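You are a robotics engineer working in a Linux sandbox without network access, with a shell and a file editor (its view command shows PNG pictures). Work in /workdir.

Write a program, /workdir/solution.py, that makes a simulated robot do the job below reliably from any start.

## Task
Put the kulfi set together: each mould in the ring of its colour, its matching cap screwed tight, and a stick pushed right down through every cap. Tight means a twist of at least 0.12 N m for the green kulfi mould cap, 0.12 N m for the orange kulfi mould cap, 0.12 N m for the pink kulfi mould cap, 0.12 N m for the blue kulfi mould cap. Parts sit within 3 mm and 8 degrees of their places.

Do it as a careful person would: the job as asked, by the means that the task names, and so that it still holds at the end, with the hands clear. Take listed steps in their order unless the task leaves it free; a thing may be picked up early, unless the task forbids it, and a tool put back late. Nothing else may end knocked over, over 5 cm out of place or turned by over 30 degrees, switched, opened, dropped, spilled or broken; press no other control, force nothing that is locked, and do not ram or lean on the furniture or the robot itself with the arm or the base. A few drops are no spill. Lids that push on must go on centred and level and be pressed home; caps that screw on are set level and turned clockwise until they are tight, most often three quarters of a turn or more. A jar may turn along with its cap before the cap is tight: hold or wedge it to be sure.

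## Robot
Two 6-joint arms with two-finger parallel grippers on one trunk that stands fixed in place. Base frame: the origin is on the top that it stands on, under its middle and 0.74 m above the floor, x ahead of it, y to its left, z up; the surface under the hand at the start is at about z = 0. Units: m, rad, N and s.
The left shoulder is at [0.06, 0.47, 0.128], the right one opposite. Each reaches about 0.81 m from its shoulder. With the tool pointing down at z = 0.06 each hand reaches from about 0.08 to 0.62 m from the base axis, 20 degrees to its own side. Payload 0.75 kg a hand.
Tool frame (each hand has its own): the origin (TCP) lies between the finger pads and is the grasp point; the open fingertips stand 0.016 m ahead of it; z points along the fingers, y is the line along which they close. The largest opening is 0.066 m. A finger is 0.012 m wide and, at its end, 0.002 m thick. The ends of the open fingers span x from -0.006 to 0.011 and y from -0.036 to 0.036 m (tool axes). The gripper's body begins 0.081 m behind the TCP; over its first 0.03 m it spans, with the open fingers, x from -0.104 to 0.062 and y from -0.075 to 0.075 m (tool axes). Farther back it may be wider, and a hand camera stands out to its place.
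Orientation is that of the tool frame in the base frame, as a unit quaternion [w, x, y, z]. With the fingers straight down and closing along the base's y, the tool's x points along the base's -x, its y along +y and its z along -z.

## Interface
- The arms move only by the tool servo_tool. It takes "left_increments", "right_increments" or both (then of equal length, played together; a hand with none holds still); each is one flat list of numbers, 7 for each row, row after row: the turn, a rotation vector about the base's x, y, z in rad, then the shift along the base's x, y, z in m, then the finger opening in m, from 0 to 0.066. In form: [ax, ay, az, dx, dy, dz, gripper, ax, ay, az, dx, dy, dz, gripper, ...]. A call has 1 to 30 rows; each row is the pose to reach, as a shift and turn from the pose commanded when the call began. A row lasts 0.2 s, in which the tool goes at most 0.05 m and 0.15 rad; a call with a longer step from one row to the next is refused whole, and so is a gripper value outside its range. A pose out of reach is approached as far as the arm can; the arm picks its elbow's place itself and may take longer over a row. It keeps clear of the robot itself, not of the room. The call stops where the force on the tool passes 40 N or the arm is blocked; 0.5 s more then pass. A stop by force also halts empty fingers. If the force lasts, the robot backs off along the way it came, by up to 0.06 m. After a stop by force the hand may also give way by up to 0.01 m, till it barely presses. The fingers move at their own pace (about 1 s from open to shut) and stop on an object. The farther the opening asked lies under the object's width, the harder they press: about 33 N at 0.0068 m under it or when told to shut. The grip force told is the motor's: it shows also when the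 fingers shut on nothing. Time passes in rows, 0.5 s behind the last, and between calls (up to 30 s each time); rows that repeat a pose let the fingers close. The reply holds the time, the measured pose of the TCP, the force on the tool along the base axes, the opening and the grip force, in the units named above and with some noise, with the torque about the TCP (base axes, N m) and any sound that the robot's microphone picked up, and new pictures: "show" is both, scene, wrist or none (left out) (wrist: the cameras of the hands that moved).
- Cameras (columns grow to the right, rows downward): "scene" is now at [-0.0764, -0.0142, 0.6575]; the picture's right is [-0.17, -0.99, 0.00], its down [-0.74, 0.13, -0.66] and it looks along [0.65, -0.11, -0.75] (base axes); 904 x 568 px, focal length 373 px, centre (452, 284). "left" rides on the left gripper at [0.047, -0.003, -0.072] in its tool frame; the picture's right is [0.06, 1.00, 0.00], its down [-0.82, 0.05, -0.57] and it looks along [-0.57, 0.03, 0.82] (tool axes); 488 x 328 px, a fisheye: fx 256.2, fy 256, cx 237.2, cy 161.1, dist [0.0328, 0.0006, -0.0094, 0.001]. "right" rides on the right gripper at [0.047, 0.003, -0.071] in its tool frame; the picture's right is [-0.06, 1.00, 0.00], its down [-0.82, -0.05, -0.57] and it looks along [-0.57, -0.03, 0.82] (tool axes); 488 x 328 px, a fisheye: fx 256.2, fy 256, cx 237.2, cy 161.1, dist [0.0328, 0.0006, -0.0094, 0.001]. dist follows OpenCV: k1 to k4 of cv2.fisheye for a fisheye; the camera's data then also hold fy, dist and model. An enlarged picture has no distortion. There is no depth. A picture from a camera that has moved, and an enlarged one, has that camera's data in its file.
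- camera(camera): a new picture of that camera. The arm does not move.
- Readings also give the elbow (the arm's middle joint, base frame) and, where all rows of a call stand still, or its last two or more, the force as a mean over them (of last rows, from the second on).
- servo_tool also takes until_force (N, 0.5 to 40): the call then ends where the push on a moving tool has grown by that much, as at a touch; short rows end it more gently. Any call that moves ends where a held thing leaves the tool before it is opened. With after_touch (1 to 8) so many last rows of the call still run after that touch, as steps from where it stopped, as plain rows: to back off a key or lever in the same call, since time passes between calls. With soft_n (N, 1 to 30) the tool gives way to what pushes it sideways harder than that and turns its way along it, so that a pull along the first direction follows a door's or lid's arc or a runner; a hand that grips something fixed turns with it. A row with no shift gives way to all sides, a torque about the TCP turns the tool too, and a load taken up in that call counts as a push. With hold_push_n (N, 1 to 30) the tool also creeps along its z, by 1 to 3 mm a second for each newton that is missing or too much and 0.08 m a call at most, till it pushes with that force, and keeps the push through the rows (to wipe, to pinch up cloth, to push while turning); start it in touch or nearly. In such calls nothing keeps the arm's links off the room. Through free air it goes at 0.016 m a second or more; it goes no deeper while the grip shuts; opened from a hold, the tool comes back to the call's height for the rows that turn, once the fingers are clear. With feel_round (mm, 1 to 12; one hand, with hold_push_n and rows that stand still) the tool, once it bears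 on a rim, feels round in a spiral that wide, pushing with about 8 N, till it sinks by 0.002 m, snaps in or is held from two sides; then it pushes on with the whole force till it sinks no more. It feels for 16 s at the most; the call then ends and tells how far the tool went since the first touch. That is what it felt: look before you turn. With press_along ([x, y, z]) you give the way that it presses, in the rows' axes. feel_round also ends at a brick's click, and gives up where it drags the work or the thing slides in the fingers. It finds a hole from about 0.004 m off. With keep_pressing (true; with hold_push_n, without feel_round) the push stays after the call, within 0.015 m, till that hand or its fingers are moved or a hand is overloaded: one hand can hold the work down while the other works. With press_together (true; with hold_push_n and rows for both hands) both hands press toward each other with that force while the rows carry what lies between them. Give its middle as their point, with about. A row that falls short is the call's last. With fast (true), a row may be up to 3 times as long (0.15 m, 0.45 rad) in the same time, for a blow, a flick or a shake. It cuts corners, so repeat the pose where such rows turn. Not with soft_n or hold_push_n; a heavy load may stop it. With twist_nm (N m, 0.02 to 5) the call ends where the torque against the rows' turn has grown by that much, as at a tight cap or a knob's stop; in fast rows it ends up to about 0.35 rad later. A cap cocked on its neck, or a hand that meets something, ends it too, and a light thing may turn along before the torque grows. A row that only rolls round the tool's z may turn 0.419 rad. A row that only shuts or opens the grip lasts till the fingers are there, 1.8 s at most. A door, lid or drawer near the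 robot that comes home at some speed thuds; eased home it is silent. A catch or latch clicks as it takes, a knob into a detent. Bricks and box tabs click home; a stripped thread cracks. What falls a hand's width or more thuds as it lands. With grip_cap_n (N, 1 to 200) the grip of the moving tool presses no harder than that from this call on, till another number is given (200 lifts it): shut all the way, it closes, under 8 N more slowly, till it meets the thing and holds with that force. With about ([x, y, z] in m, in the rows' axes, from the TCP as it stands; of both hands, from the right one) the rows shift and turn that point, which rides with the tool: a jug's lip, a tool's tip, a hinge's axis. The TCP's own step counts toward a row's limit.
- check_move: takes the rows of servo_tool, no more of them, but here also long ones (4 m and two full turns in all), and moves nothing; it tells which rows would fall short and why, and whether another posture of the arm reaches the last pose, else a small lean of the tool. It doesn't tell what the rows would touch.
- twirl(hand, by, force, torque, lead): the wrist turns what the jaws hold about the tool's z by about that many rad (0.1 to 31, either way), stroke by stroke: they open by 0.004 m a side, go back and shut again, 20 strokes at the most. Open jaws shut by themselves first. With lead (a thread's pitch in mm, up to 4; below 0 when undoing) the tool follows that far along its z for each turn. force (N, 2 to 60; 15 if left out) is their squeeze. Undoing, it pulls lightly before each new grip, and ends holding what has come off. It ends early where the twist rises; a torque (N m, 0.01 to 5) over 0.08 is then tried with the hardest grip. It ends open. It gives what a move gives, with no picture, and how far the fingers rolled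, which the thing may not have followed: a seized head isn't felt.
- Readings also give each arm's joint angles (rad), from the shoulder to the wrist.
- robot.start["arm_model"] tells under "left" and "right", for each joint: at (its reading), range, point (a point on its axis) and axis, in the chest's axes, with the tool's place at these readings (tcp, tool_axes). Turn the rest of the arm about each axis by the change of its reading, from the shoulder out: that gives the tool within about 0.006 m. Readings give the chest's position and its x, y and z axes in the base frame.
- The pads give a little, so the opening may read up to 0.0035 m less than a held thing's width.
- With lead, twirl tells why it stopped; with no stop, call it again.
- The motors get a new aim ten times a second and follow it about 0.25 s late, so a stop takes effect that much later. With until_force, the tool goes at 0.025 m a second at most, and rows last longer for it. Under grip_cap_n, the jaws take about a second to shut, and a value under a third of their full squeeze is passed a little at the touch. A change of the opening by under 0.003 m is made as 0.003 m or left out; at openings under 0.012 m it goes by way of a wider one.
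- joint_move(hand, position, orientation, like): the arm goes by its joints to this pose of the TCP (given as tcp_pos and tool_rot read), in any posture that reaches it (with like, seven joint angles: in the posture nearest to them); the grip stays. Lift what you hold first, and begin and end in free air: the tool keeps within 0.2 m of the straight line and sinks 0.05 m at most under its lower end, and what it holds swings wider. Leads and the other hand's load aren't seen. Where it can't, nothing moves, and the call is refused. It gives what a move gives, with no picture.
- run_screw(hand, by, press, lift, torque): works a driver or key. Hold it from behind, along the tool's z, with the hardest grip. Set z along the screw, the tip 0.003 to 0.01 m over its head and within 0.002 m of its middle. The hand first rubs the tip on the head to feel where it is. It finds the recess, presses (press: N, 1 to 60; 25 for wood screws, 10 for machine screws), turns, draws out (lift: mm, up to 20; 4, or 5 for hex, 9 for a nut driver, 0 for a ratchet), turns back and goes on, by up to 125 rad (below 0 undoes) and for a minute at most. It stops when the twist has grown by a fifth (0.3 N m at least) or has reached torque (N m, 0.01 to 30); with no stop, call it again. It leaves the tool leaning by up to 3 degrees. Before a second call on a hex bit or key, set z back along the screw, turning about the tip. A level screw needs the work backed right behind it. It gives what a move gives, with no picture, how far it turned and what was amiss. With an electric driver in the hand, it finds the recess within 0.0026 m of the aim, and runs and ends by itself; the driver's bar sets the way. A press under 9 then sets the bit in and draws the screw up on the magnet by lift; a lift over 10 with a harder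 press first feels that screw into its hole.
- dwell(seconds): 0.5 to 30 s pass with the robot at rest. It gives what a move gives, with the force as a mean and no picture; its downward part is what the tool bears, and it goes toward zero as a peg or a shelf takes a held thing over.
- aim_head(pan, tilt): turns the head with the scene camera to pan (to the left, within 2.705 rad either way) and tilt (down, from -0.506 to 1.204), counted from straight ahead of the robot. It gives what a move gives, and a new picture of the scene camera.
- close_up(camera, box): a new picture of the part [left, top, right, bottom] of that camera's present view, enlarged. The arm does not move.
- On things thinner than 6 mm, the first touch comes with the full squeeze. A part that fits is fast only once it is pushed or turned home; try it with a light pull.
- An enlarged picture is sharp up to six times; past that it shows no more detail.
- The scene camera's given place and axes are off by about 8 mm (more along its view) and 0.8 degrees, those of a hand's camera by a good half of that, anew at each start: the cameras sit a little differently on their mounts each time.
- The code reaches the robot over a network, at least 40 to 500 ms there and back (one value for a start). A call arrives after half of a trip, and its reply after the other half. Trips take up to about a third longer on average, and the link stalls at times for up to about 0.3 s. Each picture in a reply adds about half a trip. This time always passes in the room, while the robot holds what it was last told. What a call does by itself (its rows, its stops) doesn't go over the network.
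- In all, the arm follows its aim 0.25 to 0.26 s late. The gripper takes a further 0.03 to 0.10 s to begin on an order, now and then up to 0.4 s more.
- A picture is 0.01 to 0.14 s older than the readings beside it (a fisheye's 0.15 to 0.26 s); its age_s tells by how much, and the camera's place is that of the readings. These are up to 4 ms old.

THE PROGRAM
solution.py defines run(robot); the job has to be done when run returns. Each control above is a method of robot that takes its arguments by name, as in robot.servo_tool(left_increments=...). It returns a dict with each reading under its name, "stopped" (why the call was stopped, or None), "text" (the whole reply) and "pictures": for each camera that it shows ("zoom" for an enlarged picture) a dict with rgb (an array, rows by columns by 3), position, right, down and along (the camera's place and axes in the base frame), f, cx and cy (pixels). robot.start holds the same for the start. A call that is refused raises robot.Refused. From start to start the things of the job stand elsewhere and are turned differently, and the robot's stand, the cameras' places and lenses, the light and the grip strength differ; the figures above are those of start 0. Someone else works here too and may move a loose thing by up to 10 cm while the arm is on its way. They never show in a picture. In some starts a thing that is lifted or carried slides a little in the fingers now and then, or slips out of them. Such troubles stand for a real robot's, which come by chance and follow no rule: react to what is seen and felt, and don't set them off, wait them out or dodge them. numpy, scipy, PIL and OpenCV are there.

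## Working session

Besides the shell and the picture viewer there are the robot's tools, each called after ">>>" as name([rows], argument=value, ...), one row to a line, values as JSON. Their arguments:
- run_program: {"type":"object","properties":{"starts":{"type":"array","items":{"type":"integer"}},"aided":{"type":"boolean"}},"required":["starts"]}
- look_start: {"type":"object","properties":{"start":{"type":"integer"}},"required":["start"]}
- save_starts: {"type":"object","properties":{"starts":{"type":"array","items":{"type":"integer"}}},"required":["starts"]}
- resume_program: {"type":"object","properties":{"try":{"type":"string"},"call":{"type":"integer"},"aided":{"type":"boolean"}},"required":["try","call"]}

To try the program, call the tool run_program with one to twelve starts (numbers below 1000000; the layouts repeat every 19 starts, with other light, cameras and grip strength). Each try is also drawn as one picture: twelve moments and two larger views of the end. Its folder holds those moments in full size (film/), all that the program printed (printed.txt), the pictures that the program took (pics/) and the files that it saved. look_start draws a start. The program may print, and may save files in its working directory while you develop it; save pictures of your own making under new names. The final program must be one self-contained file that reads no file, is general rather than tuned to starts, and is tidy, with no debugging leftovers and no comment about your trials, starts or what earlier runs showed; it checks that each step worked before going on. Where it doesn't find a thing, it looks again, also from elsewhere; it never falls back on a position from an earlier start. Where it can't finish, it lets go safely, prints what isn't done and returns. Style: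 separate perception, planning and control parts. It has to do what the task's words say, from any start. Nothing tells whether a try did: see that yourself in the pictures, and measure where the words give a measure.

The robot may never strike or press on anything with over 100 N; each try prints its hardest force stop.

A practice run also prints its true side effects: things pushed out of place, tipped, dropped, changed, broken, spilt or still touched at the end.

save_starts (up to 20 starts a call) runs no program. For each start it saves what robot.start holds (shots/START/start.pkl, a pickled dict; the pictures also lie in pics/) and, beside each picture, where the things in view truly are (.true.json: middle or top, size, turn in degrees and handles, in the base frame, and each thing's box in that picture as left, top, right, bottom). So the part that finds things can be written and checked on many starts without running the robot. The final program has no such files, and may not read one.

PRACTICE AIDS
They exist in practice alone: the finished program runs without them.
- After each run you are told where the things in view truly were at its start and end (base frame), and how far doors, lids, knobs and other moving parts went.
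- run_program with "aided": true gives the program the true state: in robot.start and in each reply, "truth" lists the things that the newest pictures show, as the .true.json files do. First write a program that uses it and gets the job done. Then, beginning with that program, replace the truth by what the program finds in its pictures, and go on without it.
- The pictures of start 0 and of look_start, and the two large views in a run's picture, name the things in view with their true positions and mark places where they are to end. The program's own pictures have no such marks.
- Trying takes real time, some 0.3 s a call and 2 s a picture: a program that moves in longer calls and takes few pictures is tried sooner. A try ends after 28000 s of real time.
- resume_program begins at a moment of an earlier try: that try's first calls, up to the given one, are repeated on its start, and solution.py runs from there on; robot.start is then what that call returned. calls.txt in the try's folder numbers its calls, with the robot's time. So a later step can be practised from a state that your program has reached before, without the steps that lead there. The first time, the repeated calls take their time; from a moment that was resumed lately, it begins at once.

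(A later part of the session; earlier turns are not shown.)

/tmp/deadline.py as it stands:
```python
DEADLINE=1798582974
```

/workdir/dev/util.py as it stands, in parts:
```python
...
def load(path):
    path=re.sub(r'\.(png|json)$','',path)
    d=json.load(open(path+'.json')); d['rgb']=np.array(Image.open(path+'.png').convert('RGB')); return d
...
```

```bash
cd /workdir; cat > /tmp/a.py <<'EOF'
import re,glob,pickle,numpy as np
np.set_printoptions(suppress=True,precision=1,linewidth=200)
A=lambda s:np.array(s.replace(',',' ').split(),float)
n=0
for d in sorted(glob.glob('/workdir/runs/02[67]_start*')):
    txt=open(d+'/printed.txt').read().split('\n'); L=None; last=None
    for i,l in enumerate(txt):
        m=re.match(r'#(\d+)\s+press (\d+) z ([\d.]+) xy \[([^\]]*)\].*F \[([^\]]*)\] T \[([^\]]*)\]',l)
        if m: last=m
        m=re.match(r'#(\d+) twisted (\w+) cap \((\d+).*\) (\w+) z ([\d.]+) xy \[([^\]]*)\]',l)
        if m:
            n+=1; dv=A(m[6])-A(last[4])
            if np.hypot(*dv)>6:
                L=L or pickle.load(open(d+'/log.pkl','rb')); print(d[-11:],m[1],m[2],m[3],m[4],'dz %.1f'%(float(m[5])-float(last[3])),dv,'F',last[5],'T',last[6])
                h='left' if 'left_increments' in L[int(last[1])][1] else 'right'
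                if d[-2:] in('56','59'):
                  for k in range(int(last[1]),int(m[1])+1):
                    r=L[k-1][2]; print('     ',k,np.array(r[h+'_tcp_pos'])*1e3,r[h+'_force'],r[h+'_wrist_torque'],r[h+'_joint angles'],[(t['centre'],t['yaw'],t['tilt']) for t in r.get('truth') or [] if t['name'].startswith(m[2])])
print(n)
EOF
python /tmp/a.py | cut -c1-260
```

```text
026_start20 481 pink 32 False dz -2.0 [14.6  3.4] F  1.1 -1.4 31.8 T -0.09 -0.03  0.05
026_start27 696 blue 32 True dz 1.7 [ 6.4 -2.3] F -1.3  1.1 31.2 T -0.49 -0.48 -0.02
026_start31 302 green 32 True dz -0.3 [6.6 1.3] F  1.6 -0.1 33.9 T -0.15  0.4  -0.04
026_start31 556 blue 32 False dz -1.7 [-4.6  4.8] F -0.3 -2.8 31.3 T 0.18 0.15 0.1 
026_start33 442 orange 32 False dz -1.9 [-7.2 17.4] F  1.9  3.2 32.4 T 0.29 0.18 0.02
026_start34 472 pink 32 True dz -0.9 [-7.5 15.9] F -1.  -2.1 31.4 T 0.44 0.01 0.02
026_start47 561 blue 14 False dz 4.6 [-12.6  17.1] F -0.6  0.1  9.8 T -0.22  0.01 -0.04
026_start59 319 green 32 False dz -2.0 [8.2 3.5] F  1.6 -0.4 34.1 T -0.21  0.18  0.02
      316 [389.   96.7 133.2] [1.6, -0.4, 34.1] [-0.21, 0.18, 0.02] [0.871, 0.539, 0.0, 1.107, -0.056, 1.531, 2.751] [([0.384, 0.097, 0.061], 11.0, 0), ([0.384, 0.096, 0.113], 118.0, 0)]
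      317 [389.1  99.4 131.5] [-3.9, 5.4, 27.7] [-0.2, -0.3, 0.05] [0.871, 0.538, 0.0, 1.114, -0.065, 1.534, -1.237] [([0.384, 0.097, 0.061], 11.0, 1), ([0.385, 0.096, 0.112], -110.0, 1)]
      318 [396.4 101.  131. ] [1.5, 1.7, 25.0] [-0.57, 0.07, 0.32] [0.855, 0.539, 0.0, 1.112, -0.058, 1.515, -2.827] [([0.382, 0.099, 0.061], -15.0, 0), ([0.382, 0.099, 0.111], -170.0, 0)]
      319 [397.  100.2 131.1] [0.3, -0.4, 3.7] [-0.04, 0.1, -0.08] [0.855, 0.539, 0.0, 1.114, -0.058, 1.508, -2.831] [([0.381, 0.099, 0.061], -16.0, 1), ([0.382, 0.098, 0.112], -170.0, 1)]
026_start59 424 orange 32 False dz -2.2 [12.7 -0.2] F  2.1 -3.  33.8 T -0.11  0.17 -0.03
      421 [377.9  16.6 133.2] [2.1, -3.0, 33.8] [-0.11, 0.17, -0.03] [0.979, 0.853, 0.0, 0.543, -0.059, 1.78, 2.752] [([0.376, 0.018, 0.061], -97.0, 0), ([0.376, 0.017, 0.113], 113.0, 0)]
      422 [382.2  18.7 131.1] [0.2, -0.8, 28.9] [-0.25, -0.33, 0.09] [0.974, 0.859, 0.0, 0.538, -0.065, 1.78, -1.234] [([0.377, 0.017, 0.061], -97.0, 0), ([0.377, 0.017, 0.111], -115.0, 0)]
      423 [389.   18.1 130.8] [8.4, -8.7, 27.4] [-0.52, 0.2, 0.33] [0.962, 0.859, 0.0, 0.539, -0.061, 1.756, -2.819] [([0.374, 0.02, 0.061], -125.0, 0), ([0.374, 0.019, 0.111], -169.0, 0)]
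      424 [390.4  16.5 131. ] [0.5, -0.4, 4.5] [-0.13, 0.07, -0.09] [0.963, 0.869, 0.0, 0.518, -0.061, 1.761, -2.824] [([0.373, 0.02, 0.062], -125.0, 2), ([0.374, 0.018, 0.112], -169.0, 2)]
027_start19 460 orange 29 True dz -0.1 [-2.   6.5] F -0.9 -1.8 28.4 T 0.47 0.16 0.04
027_start21 318 green 29 False dz -2.4 [7.4 0.8] F  0.8 -1.6 30.3 T -0.21 -0.05  0.02
027_start56 347 green 29 False dz -1.7 [12.8  2.3] F  1.4 -0.1 28.6 T  0.04  0.2  -0.02
      344 [281.1  54.5 135.3] [1.4, -0.1, 28.6] [0.04, 0.2, -0.02] [1.061, 0.405, 0.0, 1.318, 0.051, 1.414, 2.777] [([0.283, 0.056, 0.061], -113.0, 0), ([0.283, 0.056, 0.113], 7.0, 0)]
      345 [281.2  56.4 133.6] [-0.4, 1.0, 28.4] [-0.08, -0.43, 0.19] [1.061, 0.407, 0.0, 1.321, 0.045, 1.417, -1.21] [([0.284, 0.056, 0.061], -116.0, 1), ([0.284, 0.056, 0.111], 144.0, 1)]
      346 [293.6  56.7 133.4] [5.9, -3.6, 22.6] [-0.24, 0.06, 0.31] [1.038, 0.408, 0.0, 1.318, 0.042, 1.391, -2.8] [([0.282, 0.059, 0.061], -151.0, 0), ([0.282, 0.059, 0.111], 100.0, 0)]
      347 [294.   56.9 133.6] [-2.1, 3.0, 0.9] [-0.06, 0.02, -0.02] [1.038, 0.408, 0.0, 1.318, 0.042, 1.391, -2.805] [([0.282, 0.059, 0.061], -151.0, 0), ([0.282, 0.059, 0.111], 100.0, 0)]
027_start65 663 orange 29 False dz -2.0 [ 6.9 -8.7] F  2.4  3.  27.3 T -0.13  0.   -0.06
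027_start65 674 orange 29 True dz 1.5 [ 7.4 -6.6] F -4.3 -5.  26.2 T -0.2  -0.2  -0.02
027_start65 684 orange 29 True dz 0.7 [ 5.9 -7. ] F  3.8  4.5 33.5 T -0.32  0.01 -0.02
027_start66 634 orange 29 False dz -1.4 [-4.5  6.6] F  0.2 -0.6 30.7 T 0.29 0.17 0.05
199
```

```bash
cd /workdir; ls; wc -l src/*; cat mk.sh batch.sh; cat dev/ed.py
```

```text
__pycache__
batch.sh
dev
mk.sh
mont.py
pics
runs
shots
solution.py
src
src_bak_ctx4
src_bak_ctx5
start0
v
  155 src/10_geometry.py
  220 src/20_view.py
  281 src/30_find.py
   41 src/35_calibrate.py
  247 src/40_kinematics.py
  278 src/50_plans.py
  217 src/60_control.py
  560 src/70_job.py
   14 src/90_run.py
 2013 total
#!/bin/bash
# usage: mk.sh [dev files...]  -> solution.py
cd /workdir; cat src/*.py "$@" > solution.py; python -m py_compile solution.py && wc -l solution.py
#!/bin/bash
# usage: batch.sh minutes [dev files] -> solution.py with logging and a wall-clock limit
cd /workdir; m=$1; shift; echo "DEADLINE=$(( $(date +%s) + m*60 ))" > /tmp/deadline.py; ./mk.sh dev/hook.py /tmp/deadline.py "$@"
def sub(p,old,new):
    s=open(p).read(); assert s.count(old)==1,(p,s.count(old),old[:60]); open(p,'w').write(s.replace(old,new))
def between(p,a,b,new):
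    s=open(p).read(); i=s.index(a); k=s.index(b,i); open(p,'w').write(s[:i]+new+s[k:])
G,V,F,C,K,PL,CT,J=['/workdir/src/'+n+'.py' for n in '10_geometry 20_view 30_find 35_calibrate 40_kinematics 50_plans 60_control 70_job'.split()]
```

```bash
cd /workdir; cat src/70_job.py
```

```text
# ======================================================================================
# The job: getting about and finding things
# ======================================================================================


class Surveyor:
    """Keeps the picture of the table up to date and moves the arms through it."""

    HEAD_PANS, HEAD_TILT = (-0.08, 0.5, -0.65), 0.97
    TOLERANCES = {"mould": 0.0045, "cap": 0.004, "stick": 0.007}

    def __init__(self, robot):
        self.rig, self.world = Rig(robot), World()
        self.arms = list(self.rig.arms.values())

    def travel(self, arm, joints):
        other = self.rig.other(arm)
        arm.travel(joints, self.world.obstacles(table=True, balls=arm_balls(other.kinematics, other.joints, other.balls)))

    def move(self, arm, tool):
        self.travel(arm, arm.kinematics.joints(tool))

    def park(self, arm):
        if np.abs(arm.joints - arm.kinematics.rest()).max() > 0.15:
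            self.travel(arm, arm.kinematics.rest())

    def park_both(self):
        for arm in self.arms:
            self.park(arm)

    def head_views(self):
        """Views of the table from the head, each another way, for as long as more are asked for."""
        for pan in self.HEAD_PANS:
            self.rig.aim_head(pan, self.HEAD_TILT)
            yield self.rig.look("scene")

    def hand_views(self):
        for arm in self.arms:
            for q in plan_search(arm.kinematics, self.world):
                self.travel(arm, q)
                yield self.rig.look(arm.name)
            self.park(arm)

    def stand_view(self):
        self.rig.aim_head(self.HEAD_PANS[0], self.HEAD_TILT)
        corners = np.array(list(itertools.product((-0.17, 0.17), (-0.05, 0.05), (-0.03, 0.13))))
        return self.rig.look("scene", self.world.stand @ corners)

    def prepare(self):
        for arm in self.arms:
            arm.glide([np.r_[arm.joints[0], arm.kinematics.rest()[1:]]])
            self.park(arm)
        self.search_stand()
        self.search_parts(self.head_views())
        self.calibrate()

    def search_stand(self):
        stand = next(filter(None, map(find_stand, self.head_views())), None)
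        if not stand:
            raise Setback("the stand is nowhere to be seen")
        self.world.move_stand(stand)

    def calibrate(self):
        """Let all three cameras see the stand, and so learn where the hands truly are."""
        rig, world, hands = self.rig, self.world, {}

        def sight(camera, view, joints=None):
            rough = Fit([view], stand_parts(), world.stand, spread(0.015, 0.008, 0.03, 0.1), 0.03)
            fit = Fit([view], stand_parts(), rough.pose, spread(0.02, 0.02, 0.1, 0.1), 0.005)
            return [Sighting(camera, view, fit, joints)] if fit.support > 0.4 else []

        sightings = sight("scene", self.stand_view())
        for arm in self.arms:
            views = []
            for q in plan_calibration(arm.kinematics, world):
                self.travel(arm, q)
                views.append(rig.look(arm.name))
                sightings += sight(arm.name, views[-1], arm.kinematics.joints(arm.reading))
            self.park(arm)
            hands[arm.name] = arm.kinematics, arm.mount, views[0].rays(find_fingertips(views)) @ views[0].pose.R
        world.stand, rig.scene_mount, found = calibrate(sightings, world.stand, stated_pose(rig.lenses["scene"]), hands)
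        for arm in self.arms:
            arm.offsets, arm.mount = found[arm.name]

    def track_stand(self):
        """Note where the stand is now; returns the view of it."""
        for _ in range(2):
            view = self.stand_view()
            fit = Fit([view], stand_parts(), self.world.stand, spread(0.01, 1e-6, 1e-6, 0.05), 0.008)
            if fit.support > 0.35:
                self.world.move_stand(fit.pose)
                return view
            self.search_stand()
        raise Setback("the stand is not clearly seen")

    def inspect(self, view, colour):
        """Bring what is noted of a ring into line with what is seen there; returns the kinds that are home."""
        world = self.world
        stack = find_stack(view, colour, world.home("mould", colour), world.home("cap", colour))
        if stack is None:
            return [kind for kind in KINDS if (kind, colour) in world.fitted][:-1]
        world.note_stack(colour, stack)
        for kind in stack.keys() - {"cap"}:
            world.fitted[kind, colour].pose = world.home(kind, colour) + stack[kind]
        return [kind for kind, shift in stack.items() if length(shift) < self.TOLERANCES[kind]]

    def survey(self):
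        """With the arms out of the way, check the set and find all that is not in it."""
        world = self.world
        self.park_both()
        view = self.track_stand()
        home = {(kind, colour) for colour in COLOURS for kind in self.inspect(view, colour)}
        world.done = {(kind, colour) for kind, colour in home if kind != "cap" or world.fitted[kind, colour].tight}
        self.search_parts(self.head_views())

    def search_parts(self, views):
        """Look through views until all parts are accounted for."""
        world, block = self.world, None
        world.loose = []
        for index, view in enumerate(views):
            if index == 0 or not world.leaflet:
                world.leaflet = find_leaflet(view, world.stand) or world.leaflet
            known = [*world.fitted.values(), *(arm.carried for arm in self.arms if arm.load)]
            rings = [Thing("ring", colour, Pose(world.ring(colour)), RING) for colour in COLOURS]
            block = block or find_block(view)
            world.block = block or world.block
            found = find_standing_sticks(view, block) if block else []
            found += find_lying_sticks(view, known + found + world.loose)
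            found += [thing for colour in COLOURS for thing in find_loose(view, colour, known + rings)]
            for thing in found:
                if not world.is_mirage(view.pose.p, thing):
                    world.add(thing)
            if len(world.loose) + len(known) >= len(KINDS) * len(COLOURS):
                break
        self.park_both()


# ======================================================================================
# The job: handling the parts
# ======================================================================================


class Handler(Surveyor):
    """Picks parts up, passes them on and puts them down."""

    def check_load(self, arm, view=None):
        """Measure how the held part sits in the hand; it may have slid."""
        view, load = view or self.rig.look(arm.name), arm.load
        if not arm.grips(load):
            raise Setback(f"the {load} has slipped out of the hand")
        pivot = (load.pose.inverse() @ (UP * 0.005))[2]
        for scale in (1, 3):
            loose = np.array([0.003 * scale, 0.0004, 0.004 * scale, 0.015, 0.08 * scale, 0.015])
            seen = confirm([view], arm.carried, loose, 0.008 * scale, pivot, arm.pose.R)
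            if seen:
                load.pose = arm.pose.inverse() @ seen
                return
        raise Setback(f"the {load} is not in the hand as it was")

    def grasp(self, arm, thing, tool, loose, gate=0.012):
        """Close in on a part along the tool's axis, correcting by sight, and grip it."""
        handling = HANDLING[thing.kind]
        arm.grip(handling.opening)
        self.move(arm, backed(tool, handling.standoff))
        for still_to_go in (0.45 * handling.standoff, 0):
            seen = confirm([self.rig.look(arm.name)], thing, loose, gate)
            if not seen:
                raise Setback(f"the {thing} is not where it was")
            tool, thing.pose = seen @ thing.pose.inverse() @ tool, seen
            arm.line(backed(tool, still_to_go))
        arm.settle(tool, 0.002)
        load = thing.at(arm.pose.inverse() @ thing.pose)
        arm.grip(0, handling.force)
        if not arm.grips(thing):
            raise Setback(f"the fingers missed the {thing}")
        load.pose.p[1] -= load.middle[1]
        arm.load = load

    def release(self, arm):
        """Let go and back off."""
        handling, arm.load = HANDLING[arm.load.kind], None
        arm.grip(handling.opening)
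        arm.retreat(-arm.pose.axis * handling.standoff)

    def pick_up(self, kind, colour):
        world = self.world
        if not any(thing.serves(kind, colour) for thing in world.loose):
            self.search_parts(itertools.chain(self.head_views(), self.hand_views()))
        things = [thing for thing in world.loose if thing.serves(kind, colour)]
        if not things:
            raise Setback(f"no {kind} for the {colour} ring is to be seen")
        for planner in (plan_pick, plan_relay_pick):
            picks = [(pick, thing) for thing in things for pick in [planner(self.arms, world, thing, colour)] if pick]
            if picks:
                break
        else:
            raise Setback(f"there is no way to get the {things[0]} to its ring")
        (_, arm, tool, _), thing = min(picks, key=lambda e: e[0].cost + 10 * e[0].arm.kinematics.distance(e[1].middle))
        self.park(self.rig.other(arm))
        self.grasp(arm, thing, tool, resting_spread(thing))
        world.loose.remove(thing)
        arm.line(arm.pose + UP * LIFT)
        self.check_load(arm)

    def put_down(self, arm, rest):
        reach = plan_reach(arm.kinematics, self.world.obstacles(), rest, arm.load, LIFT)
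        self.move(arm, reach.tool + UP * LIFT)
        self.check_load(arm)
        tool = aligned(reach.tool, arm.load, rest)
        arm.line(tool)
        arm.settle(tool, 0.002)
        self.world.loose.append(arm.load.at(rest))
        self.release(arm)

    def let_go(self, arm):
        """Open the hand low over a clear place, however the part sits in it."""
        tool = plan_letting_go(arm.kinematics, self.world, arm.balls)
        if not tool:
            raise Setback(f"there is no room to put the {arm.load} down")
        self.park(self.rig.other(arm))
        self.move(arm, tool + UP * LIFT)
        arm.line(tool)
        self.release(arm)

    def hand_over(self, giver, taken):
        taker = self.rig.other(giver)
        tools = plan_handover(giver.kinematics, taker.kinematics, self.world, giver.load, taken)
        if not tools:
            return False
        self.move(giver, tools[0])
        self.check_load(giver)
        thing = giver.carried
        self.grasp(taker, thing, aligned(tools[1], taken, thing.pose), spread(0.008, 0.008, 0.02, 0.02), 0.02)
        self.release(giver)
        self.check_load(taker)
        self.park(giver)
        return True

    def pass_on(self, arm, colour):
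        """Hand over, or else put down, a part that can't be fitted as it is held."""
        load = arm.load
        if load.kind == "stick" and held_from_top(load):
            load.pose = load.pose @ Pose(UP * STICK_LENGTH, yawed(0, math.pi))
        taking = can_hand_over(load) and plan_taking(self.rig.other(arm).kinematics, self.world, load, colour)
        if taking and self.hand_over(arm, taking[1]):
            return
        relay = plan_relay(self.arms, arm, self.world, load, [load], colour)
        if relay:
            self.put_down(arm, relay[1])
        else:
            self.let_go(arm)
            self.survey()

    def fetch(self, kind, colour):
        """Get a part into a hand that can fit it at the ring of this colour: that arm and its Reach."""
        for _ in range(8):
            arm = next((arm for arm in self.arms if arm.load), None)
            if not arm:
                self.pick_up(kind, colour)
            elif not arm.load.serves(kind, colour):
                self.let_go(arm)
                self.survey()
            else:
                reach = plan_fitting(arm.kinematics, self.world, arm.load, colour)
                if reach:
                    self.park(self.rig.other(arm))
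                    return arm, reach
                self.pass_on(arm, colour)
        raise Setback(f"the {kind} does not get to the {colour} ring")

    def withdraw(self):
        """After a setback, bring both hands clear, keeping hold only of what is seen to be held."""
        self.rig.call("dwell", seconds=1.0)
        for arm in sorted(self.arms, key=lambda arm: bool(arm.load)):
            if arm.load and not arm.grips(arm.load):
                arm.load = None
            if not arm.load and arm.opening == 0:
                arm.grip(min(arm.gap + 0.02, OPEN))
            if np.abs(arm.joints - arm.kinematics.rest()).max() > 0.15:
                arm.retreat(UP * 0.07 if arm.load else -arm.pose.axis * 0.05)
                arm.fix_aim()
                self.park(arm)
        for arm in self.arms:
            if arm.load:
                try:
                    self.check_load(arm)
                except Setback:
                    self.let_go(arm)


# ======================================================================================
# The job: putting the set together
# ======================================================================================


class Job(Handler):
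    TRIES, SPARE_TRIES = 6, 24
    LIGHT_PRESS, FIRM_PRESS, TWISTS = 14, 29, (0.16, 0.16, 0.16, 0.16, 0.16, 0.14, 0.13, 0.13)

    def sight_ring(self, view, colour):
        """How far from its known place a ring is, as a hand's camera sees it."""
        shift = confirm_ring(view, self.world.stand, colour)
        if shift is None:
            raise Setback("the stand is not where it was")
        return shift

    def empty_hands(self):
        for arm in self.arms:
            if arm.load:
                self.let_go(arm)

    def nearest_arm(self, point):
        self.empty_hands()
        arm = min(self.arms, key=lambda arm: arm.kinematics.distance(point))
        self.park(self.rig.other(arm))
        return arm

    def drag_stand(self, colour, pull):
        """Slide the stand a little, with the shut fingers in one of its empty rings."""
        ring = self.world.ring(colour)
        arm = self.nearest_arm(ring)

        def tips_at(point):
            return arm.kinematics.leaned(arm.kinematics.facing(point + UP * FINGERTIP), point)

        self.move(arm, plan_look(arm.kinematics, ring, 0, (0, 0, 0.1)))
        ring = ring + self.sight_ring(self.rig.look(arm.name), colour)
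        arm.grip(0, 10)
        arm.line(tips_at(ring + UP * 0.015))
        arm.settle(tips_at(ring + UP * 0.012), 0.003)
        ring = ring - UP * 0.012
        for point in (ring, ring + pull + unit(pull) * RING_SLACK, ring + pull, ring + pull + UP * 0.05):
            arm.line(tips_at(point), 0.006)
        arm.grip(OPEN)
        self.park(arm)

    def bring_within_reach(self):
        """Slide the stand if a ring is too far from both arms for screwing a cap on there."""
        for _ in range(4):
            drag = plan_drag(self.arms, self.world)
            if not drag or any(arm.load for arm in self.arms):
                break
            self.drag_stand(*drag)
            self.survey()

    def seat_mould(self, colour):
        world, entry = self.world, HANDLING["mould"].entry
        arm, reach = self.fetch("mould", colour)
        self.move(arm, reach.tool + UP * entry)
        view = self.rig.look(arm.name)
        self.check_load(arm, view)
        tool = aligned(reach.tool, arm.load, world.home("mould", colour) + self.sight_ring(view, colour))
        arm.line(tool + UP * (entry - 0.005))
        arm.line(tool + UP * 0.015)
        arm.settle(tool + UP * 0.012)
        arm.line(tool + UP * 0.001)
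        if length(arm.pose.p - tool.p) > 0.007:
            raise Setback(f"the {arm.load} does not go down into its ring")
        world.fitted["mould", colour] = arm.load.at(world.home("mould", colour))
        self.release(arm)

    def sight_mouth(self, arm, colour):
        """Measure the held cap and the stand in one picture; returns the middle of the mould's mouth."""
        view = self.rig.look(arm.name)
        self.check_load(arm, view)
        return self.world.fitted["mould", colour].pose @ (UP * MOUTH) + self.sight_ring(view, colour)

    def set_cap(self, arm, colour):
        """Set the held cap level and centred on its mould's neck; returns the middle of the mouth."""
        kinematics, mouth = arm.kinematics, self.world.home("mould", colour) @ (UP * MOUTH)

        def above(height):
            if not plan_fitting(kinematics, self.world, arm.load, colour):
                raise Setback(f"the {arm.load} has tipped in the fingers")
            tool = kinematics.facing(mouth + UP * height, 0, -ROLL_LIMIT)
            return kinematics.leaned(tool + -(tool.R @ arm.load.pose.p), tool.p)

        self.move(arm, above(0.035))
        mouth = self.sight_mouth(arm, colour)
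        arm.line(above(0.011))
        for tolerance in (0.0017, 0.002, 0.0023, 0.0026):
            arm.settle(above(0.007))
            mouth = self.sight_mouth(arm, colour)
            if arm.trim(arm.load.pose.p, mouth) < 0.002:
                arm.sink(arm.carried.pose.p[2] - mouth[2] + 0.008)
                mouth = self.sight_mouth(arm, colour)
                if length((arm.carried.pose.p - mouth) * LEVEL) < tolerance:
                    return mouth
                arm.sink(-0.012)
        raise Setback(f"the {arm.load} does not come centred on its mould")

    def start_cap(self, colour):
        """Put a cap on its mould and give it the first turns."""
        arm, _ = self.fetch("cap", colour)
        mouth = self.set_cap(arm, colour)
        cap = self.world.fitted["cap", colour] = arm.load.at(Pose(mouth - UP * 0.008))
        try:
            arm.roll(ROLL_LIMIT)
            arm.press(0)
        finally:
            arm.load = None
            arm.grip(OPEN)
        self.twist_cap(arm, cap, self.LIGHT_PRESS)
        cap.pose = cap.pose + -UP * 0.0015

    def twist_cap(self, arm, cap, force, twist=None):
        """Press the fingertips on a cap's top and turn it clockwise; tells whether it took the twist.

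        The press holds the mould against the stand, so that it does not just turn along.
        """
        kinematics, top = arm.kinematics, cap.pose @ (UP * CAP_TOP)

        def hover():
            return kinematics.leaned(kinematics.facing(top + UP * (FINGERTIP + 0.009), 0, arm.joints[5]), top)

        arm.line(hover())
        arm.fix_aim()
        if arm.settle(hover(), 0.003) > 0.006:
            raise Setback(f"the hand does not come clear of the {cap}")
        arm.opening = 0.036
        arm.roll(-ROLL_LIMIT)
        arm.trim(UP * FINGERTIP, top, 0.001)
        arm.sink((arm.pose @ (UP * FINGERTIP) - top)[2] + 0.003)
        arm.press(force)
        if abs((arm.pose @ (UP * FINGERTIP) - top)[2]) > 0.008:
            raise Setback(f"the top of the {cap} is not felt where it should be")
        try:
            arm.roll(ROLL_LIMIT, **({"twist_nm": twist} if twist else {}))
        except Stopped as stop:
            if "torque" not in str(stop):
                raise
            return True
        arm.press(0)
        return False

    def tighten_cap(self, colour):
        """Turn a cap until it has taken more than the twist asked for, twice running."""
        cap = self.world.fitted["cap", colour]
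        arm = min(self.arms, key=lambda arm: length(arm.pose.p - cap.middle))
        if length(arm.pose.p - cap.middle) > 0.05:
            arm = self.nearest_arm(cap.middle)
            self.move(arm, plan_look(arm.kinematics, cap.middle, 0, (0, 0, 0.08)))
            cap.pose = Pose(self.sight_hole(self.rig.look(arm.name), cap) - UP * BOSS_TOP)
        strokes = (self.twist_cap(arm, cap, self.FIRM_PRESS, twist) for twist in self.TWISTS)
        cap.tight = any(first and second for first, second in itertools.pairwise(strokes))
        arm.retreat(UP * 0.06)
        arm.fix_aim()
        if not cap.tight:
            raise Setback(f"the {cap} does not get tight")

    def sight_hole(self, view, cap):
        hole = find_opening(view, cap.pose @ (UP * BOSS_TOP), BOSS_HOLE)
        if hole is None:
            raise Setback(f"the {cap} is not where it was")
        return hole

    def aim_stick(self, arm, cap):
        """Measure the held stick and the hole of a cap in one picture; returns the hole's middle."""
        view = self.rig.look(arm.name, np.r_[cap.pose @ rim_points(CAP), arm.carried.pose @ rim_points(STICK)])
        self.check_load(arm, view)
        stick = find_stick_ends(view, arm.carried)
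        if not stick:
            raise Setback("the stick is not in the hand as it was")
        arm.load.pose = arm.pose.inverse() @ stick
        if not plan_fitting(arm.kinematics, self.world, arm.load, cap.colour):
            raise Setback("the stick has tipped in the fingers")
        return self.sight_hole(view, cap)

    def thread_stick(self, arm, cap, tool):
        """Bring the tip of the held stick into the hole of a cap; returns the hole's middle."""
        def tip_at(point):
            return arm.kinematics.leaned(aligned(tool, arm.load, Pose(point)), point)

        aside = tool.R[:, 1] * 0.012 + tool.R[:, 0] * 0.25 * arm.load.pose.p[0] + UP * 0.016
        self.move(arm, tip_at(cap.pose @ (UP * BOSS_TOP) + aside))
        hole = self.aim_stick(arm, cap)
        for _ in range(4):
            arm.line(tip_at(hole + aside))
            hole = self.aim_stick(arm, cap)
            arm.line(tip_at(hole + UP * 0.014))
            arm.settle(tip_at(hole + UP * 0.01), 0.002)
            arm.trim(arm.load.pose.p, hole, 0.001)
            arm.sink(arm.carried.pose.p[2] - hole[2] + 0.013)
            if arm.carried.pose.p[2] < hole[2] - 0.006:
                return hole
            arm.sink(-0.018)
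        raise Setback(f"the stick does not go into the {cap}")

    def push_stick(self, arm, tool, hole):
        """Guide the held stick down through a cap's hole until it meets the mould's end, and let go."""
        try:
            for depth in STICK_DEPTH * np.array([0.3, 0.65, 0.96]):
                if arm.carried.pose.p[2] > hole[2] - depth:
                    arm.line(aligned(tool, arm.load, Pose(hole - UP * depth)), 0.008)
            arm.sink(arm.carried.pose.p[2] - hole[2] + STICK_DEPTH + 0.008)
            arm.press(0)
        finally:
            self.release(arm)

    def fit_mould(self, colour):
        amiss = self.world.fitted.pop(("mould", colour), None)
        if amiss:
            self.world.loose.append(amiss)
        self.seat_mould(colour)

    def fit_cap(self, colour):
        if ("cap", colour) not in self.world.fitted:
            self.start_cap(colour)
        self.tighten_cap(colour)

    def fit_stick(self, colour):
        world = self.world
        stick = world.fitted.get(("stick", colour))
        if stick:
            arm = self.nearest_arm(stick.middle)
            reach = plan_regrip(arm.kinematics, world, stick)
            self.grasp(arm, stick, reach.tool, spread(0.004, 0.004, 0.01))
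            hole = arm.carried.pose.p * LEVEL + UP * (HOME_HEIGHT["stick"] + STICK_DEPTH)
        else:
            arm, reach = self.fetch("stick", colour)
            hole = self.thread_stick(arm, world.fitted["cap", colour], reach.tool)
            world.note_stack(colour, KINDS)
        self.push_stick(arm, reach.tool, hole)

    def undone(self):
        return [step for step in itertools.product(KINDS, COLOURS) if step not in self.world.done]

    def next_step(self, tries):
        """The first step that can be taken; one that has failed twice waits for the others."""
        ready = [(kind, colour) for kind, colour in self.undone() if tries[kind, colour] < self.TRIES
                 and all((earlier, colour) in self.world.fitted for earlier in KINDS[:KINDS.index(kind)])]
        in_hand = [step for step in ready for arm in self.arms if arm.load and arm.load.serves(*step)]
        return min(in_hand or ready, key=lambda step: tries[step] // 2, default=None)

    def work(self):
        """Do the steps in their order, and look at everything afresh after each."""
        tries, troubled = Counter(), False
        for _ in range(len(KINDS) * len(COLOURS) + self.SPARE_TRIES):
            try:
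                if troubled:
                    self.withdraw()
                self.survey()
                step = self.next_step(tries)
                if not step:
                    return
                tries[step] += 1
                self.bring_within_reach()
                {"mould": self.fit_mould, "cap": self.fit_cap, "stick": self.fit_stick}[step[0]](step[1])
                troubled = False
            except Setback as setback:
                print(f"Setback: {setback}")
                troubled = True

    def finish(self):
        """Put down whatever is still held and take the hands away."""
        self.withdraw()
        self.empty_hands()
        self.park_both()
```

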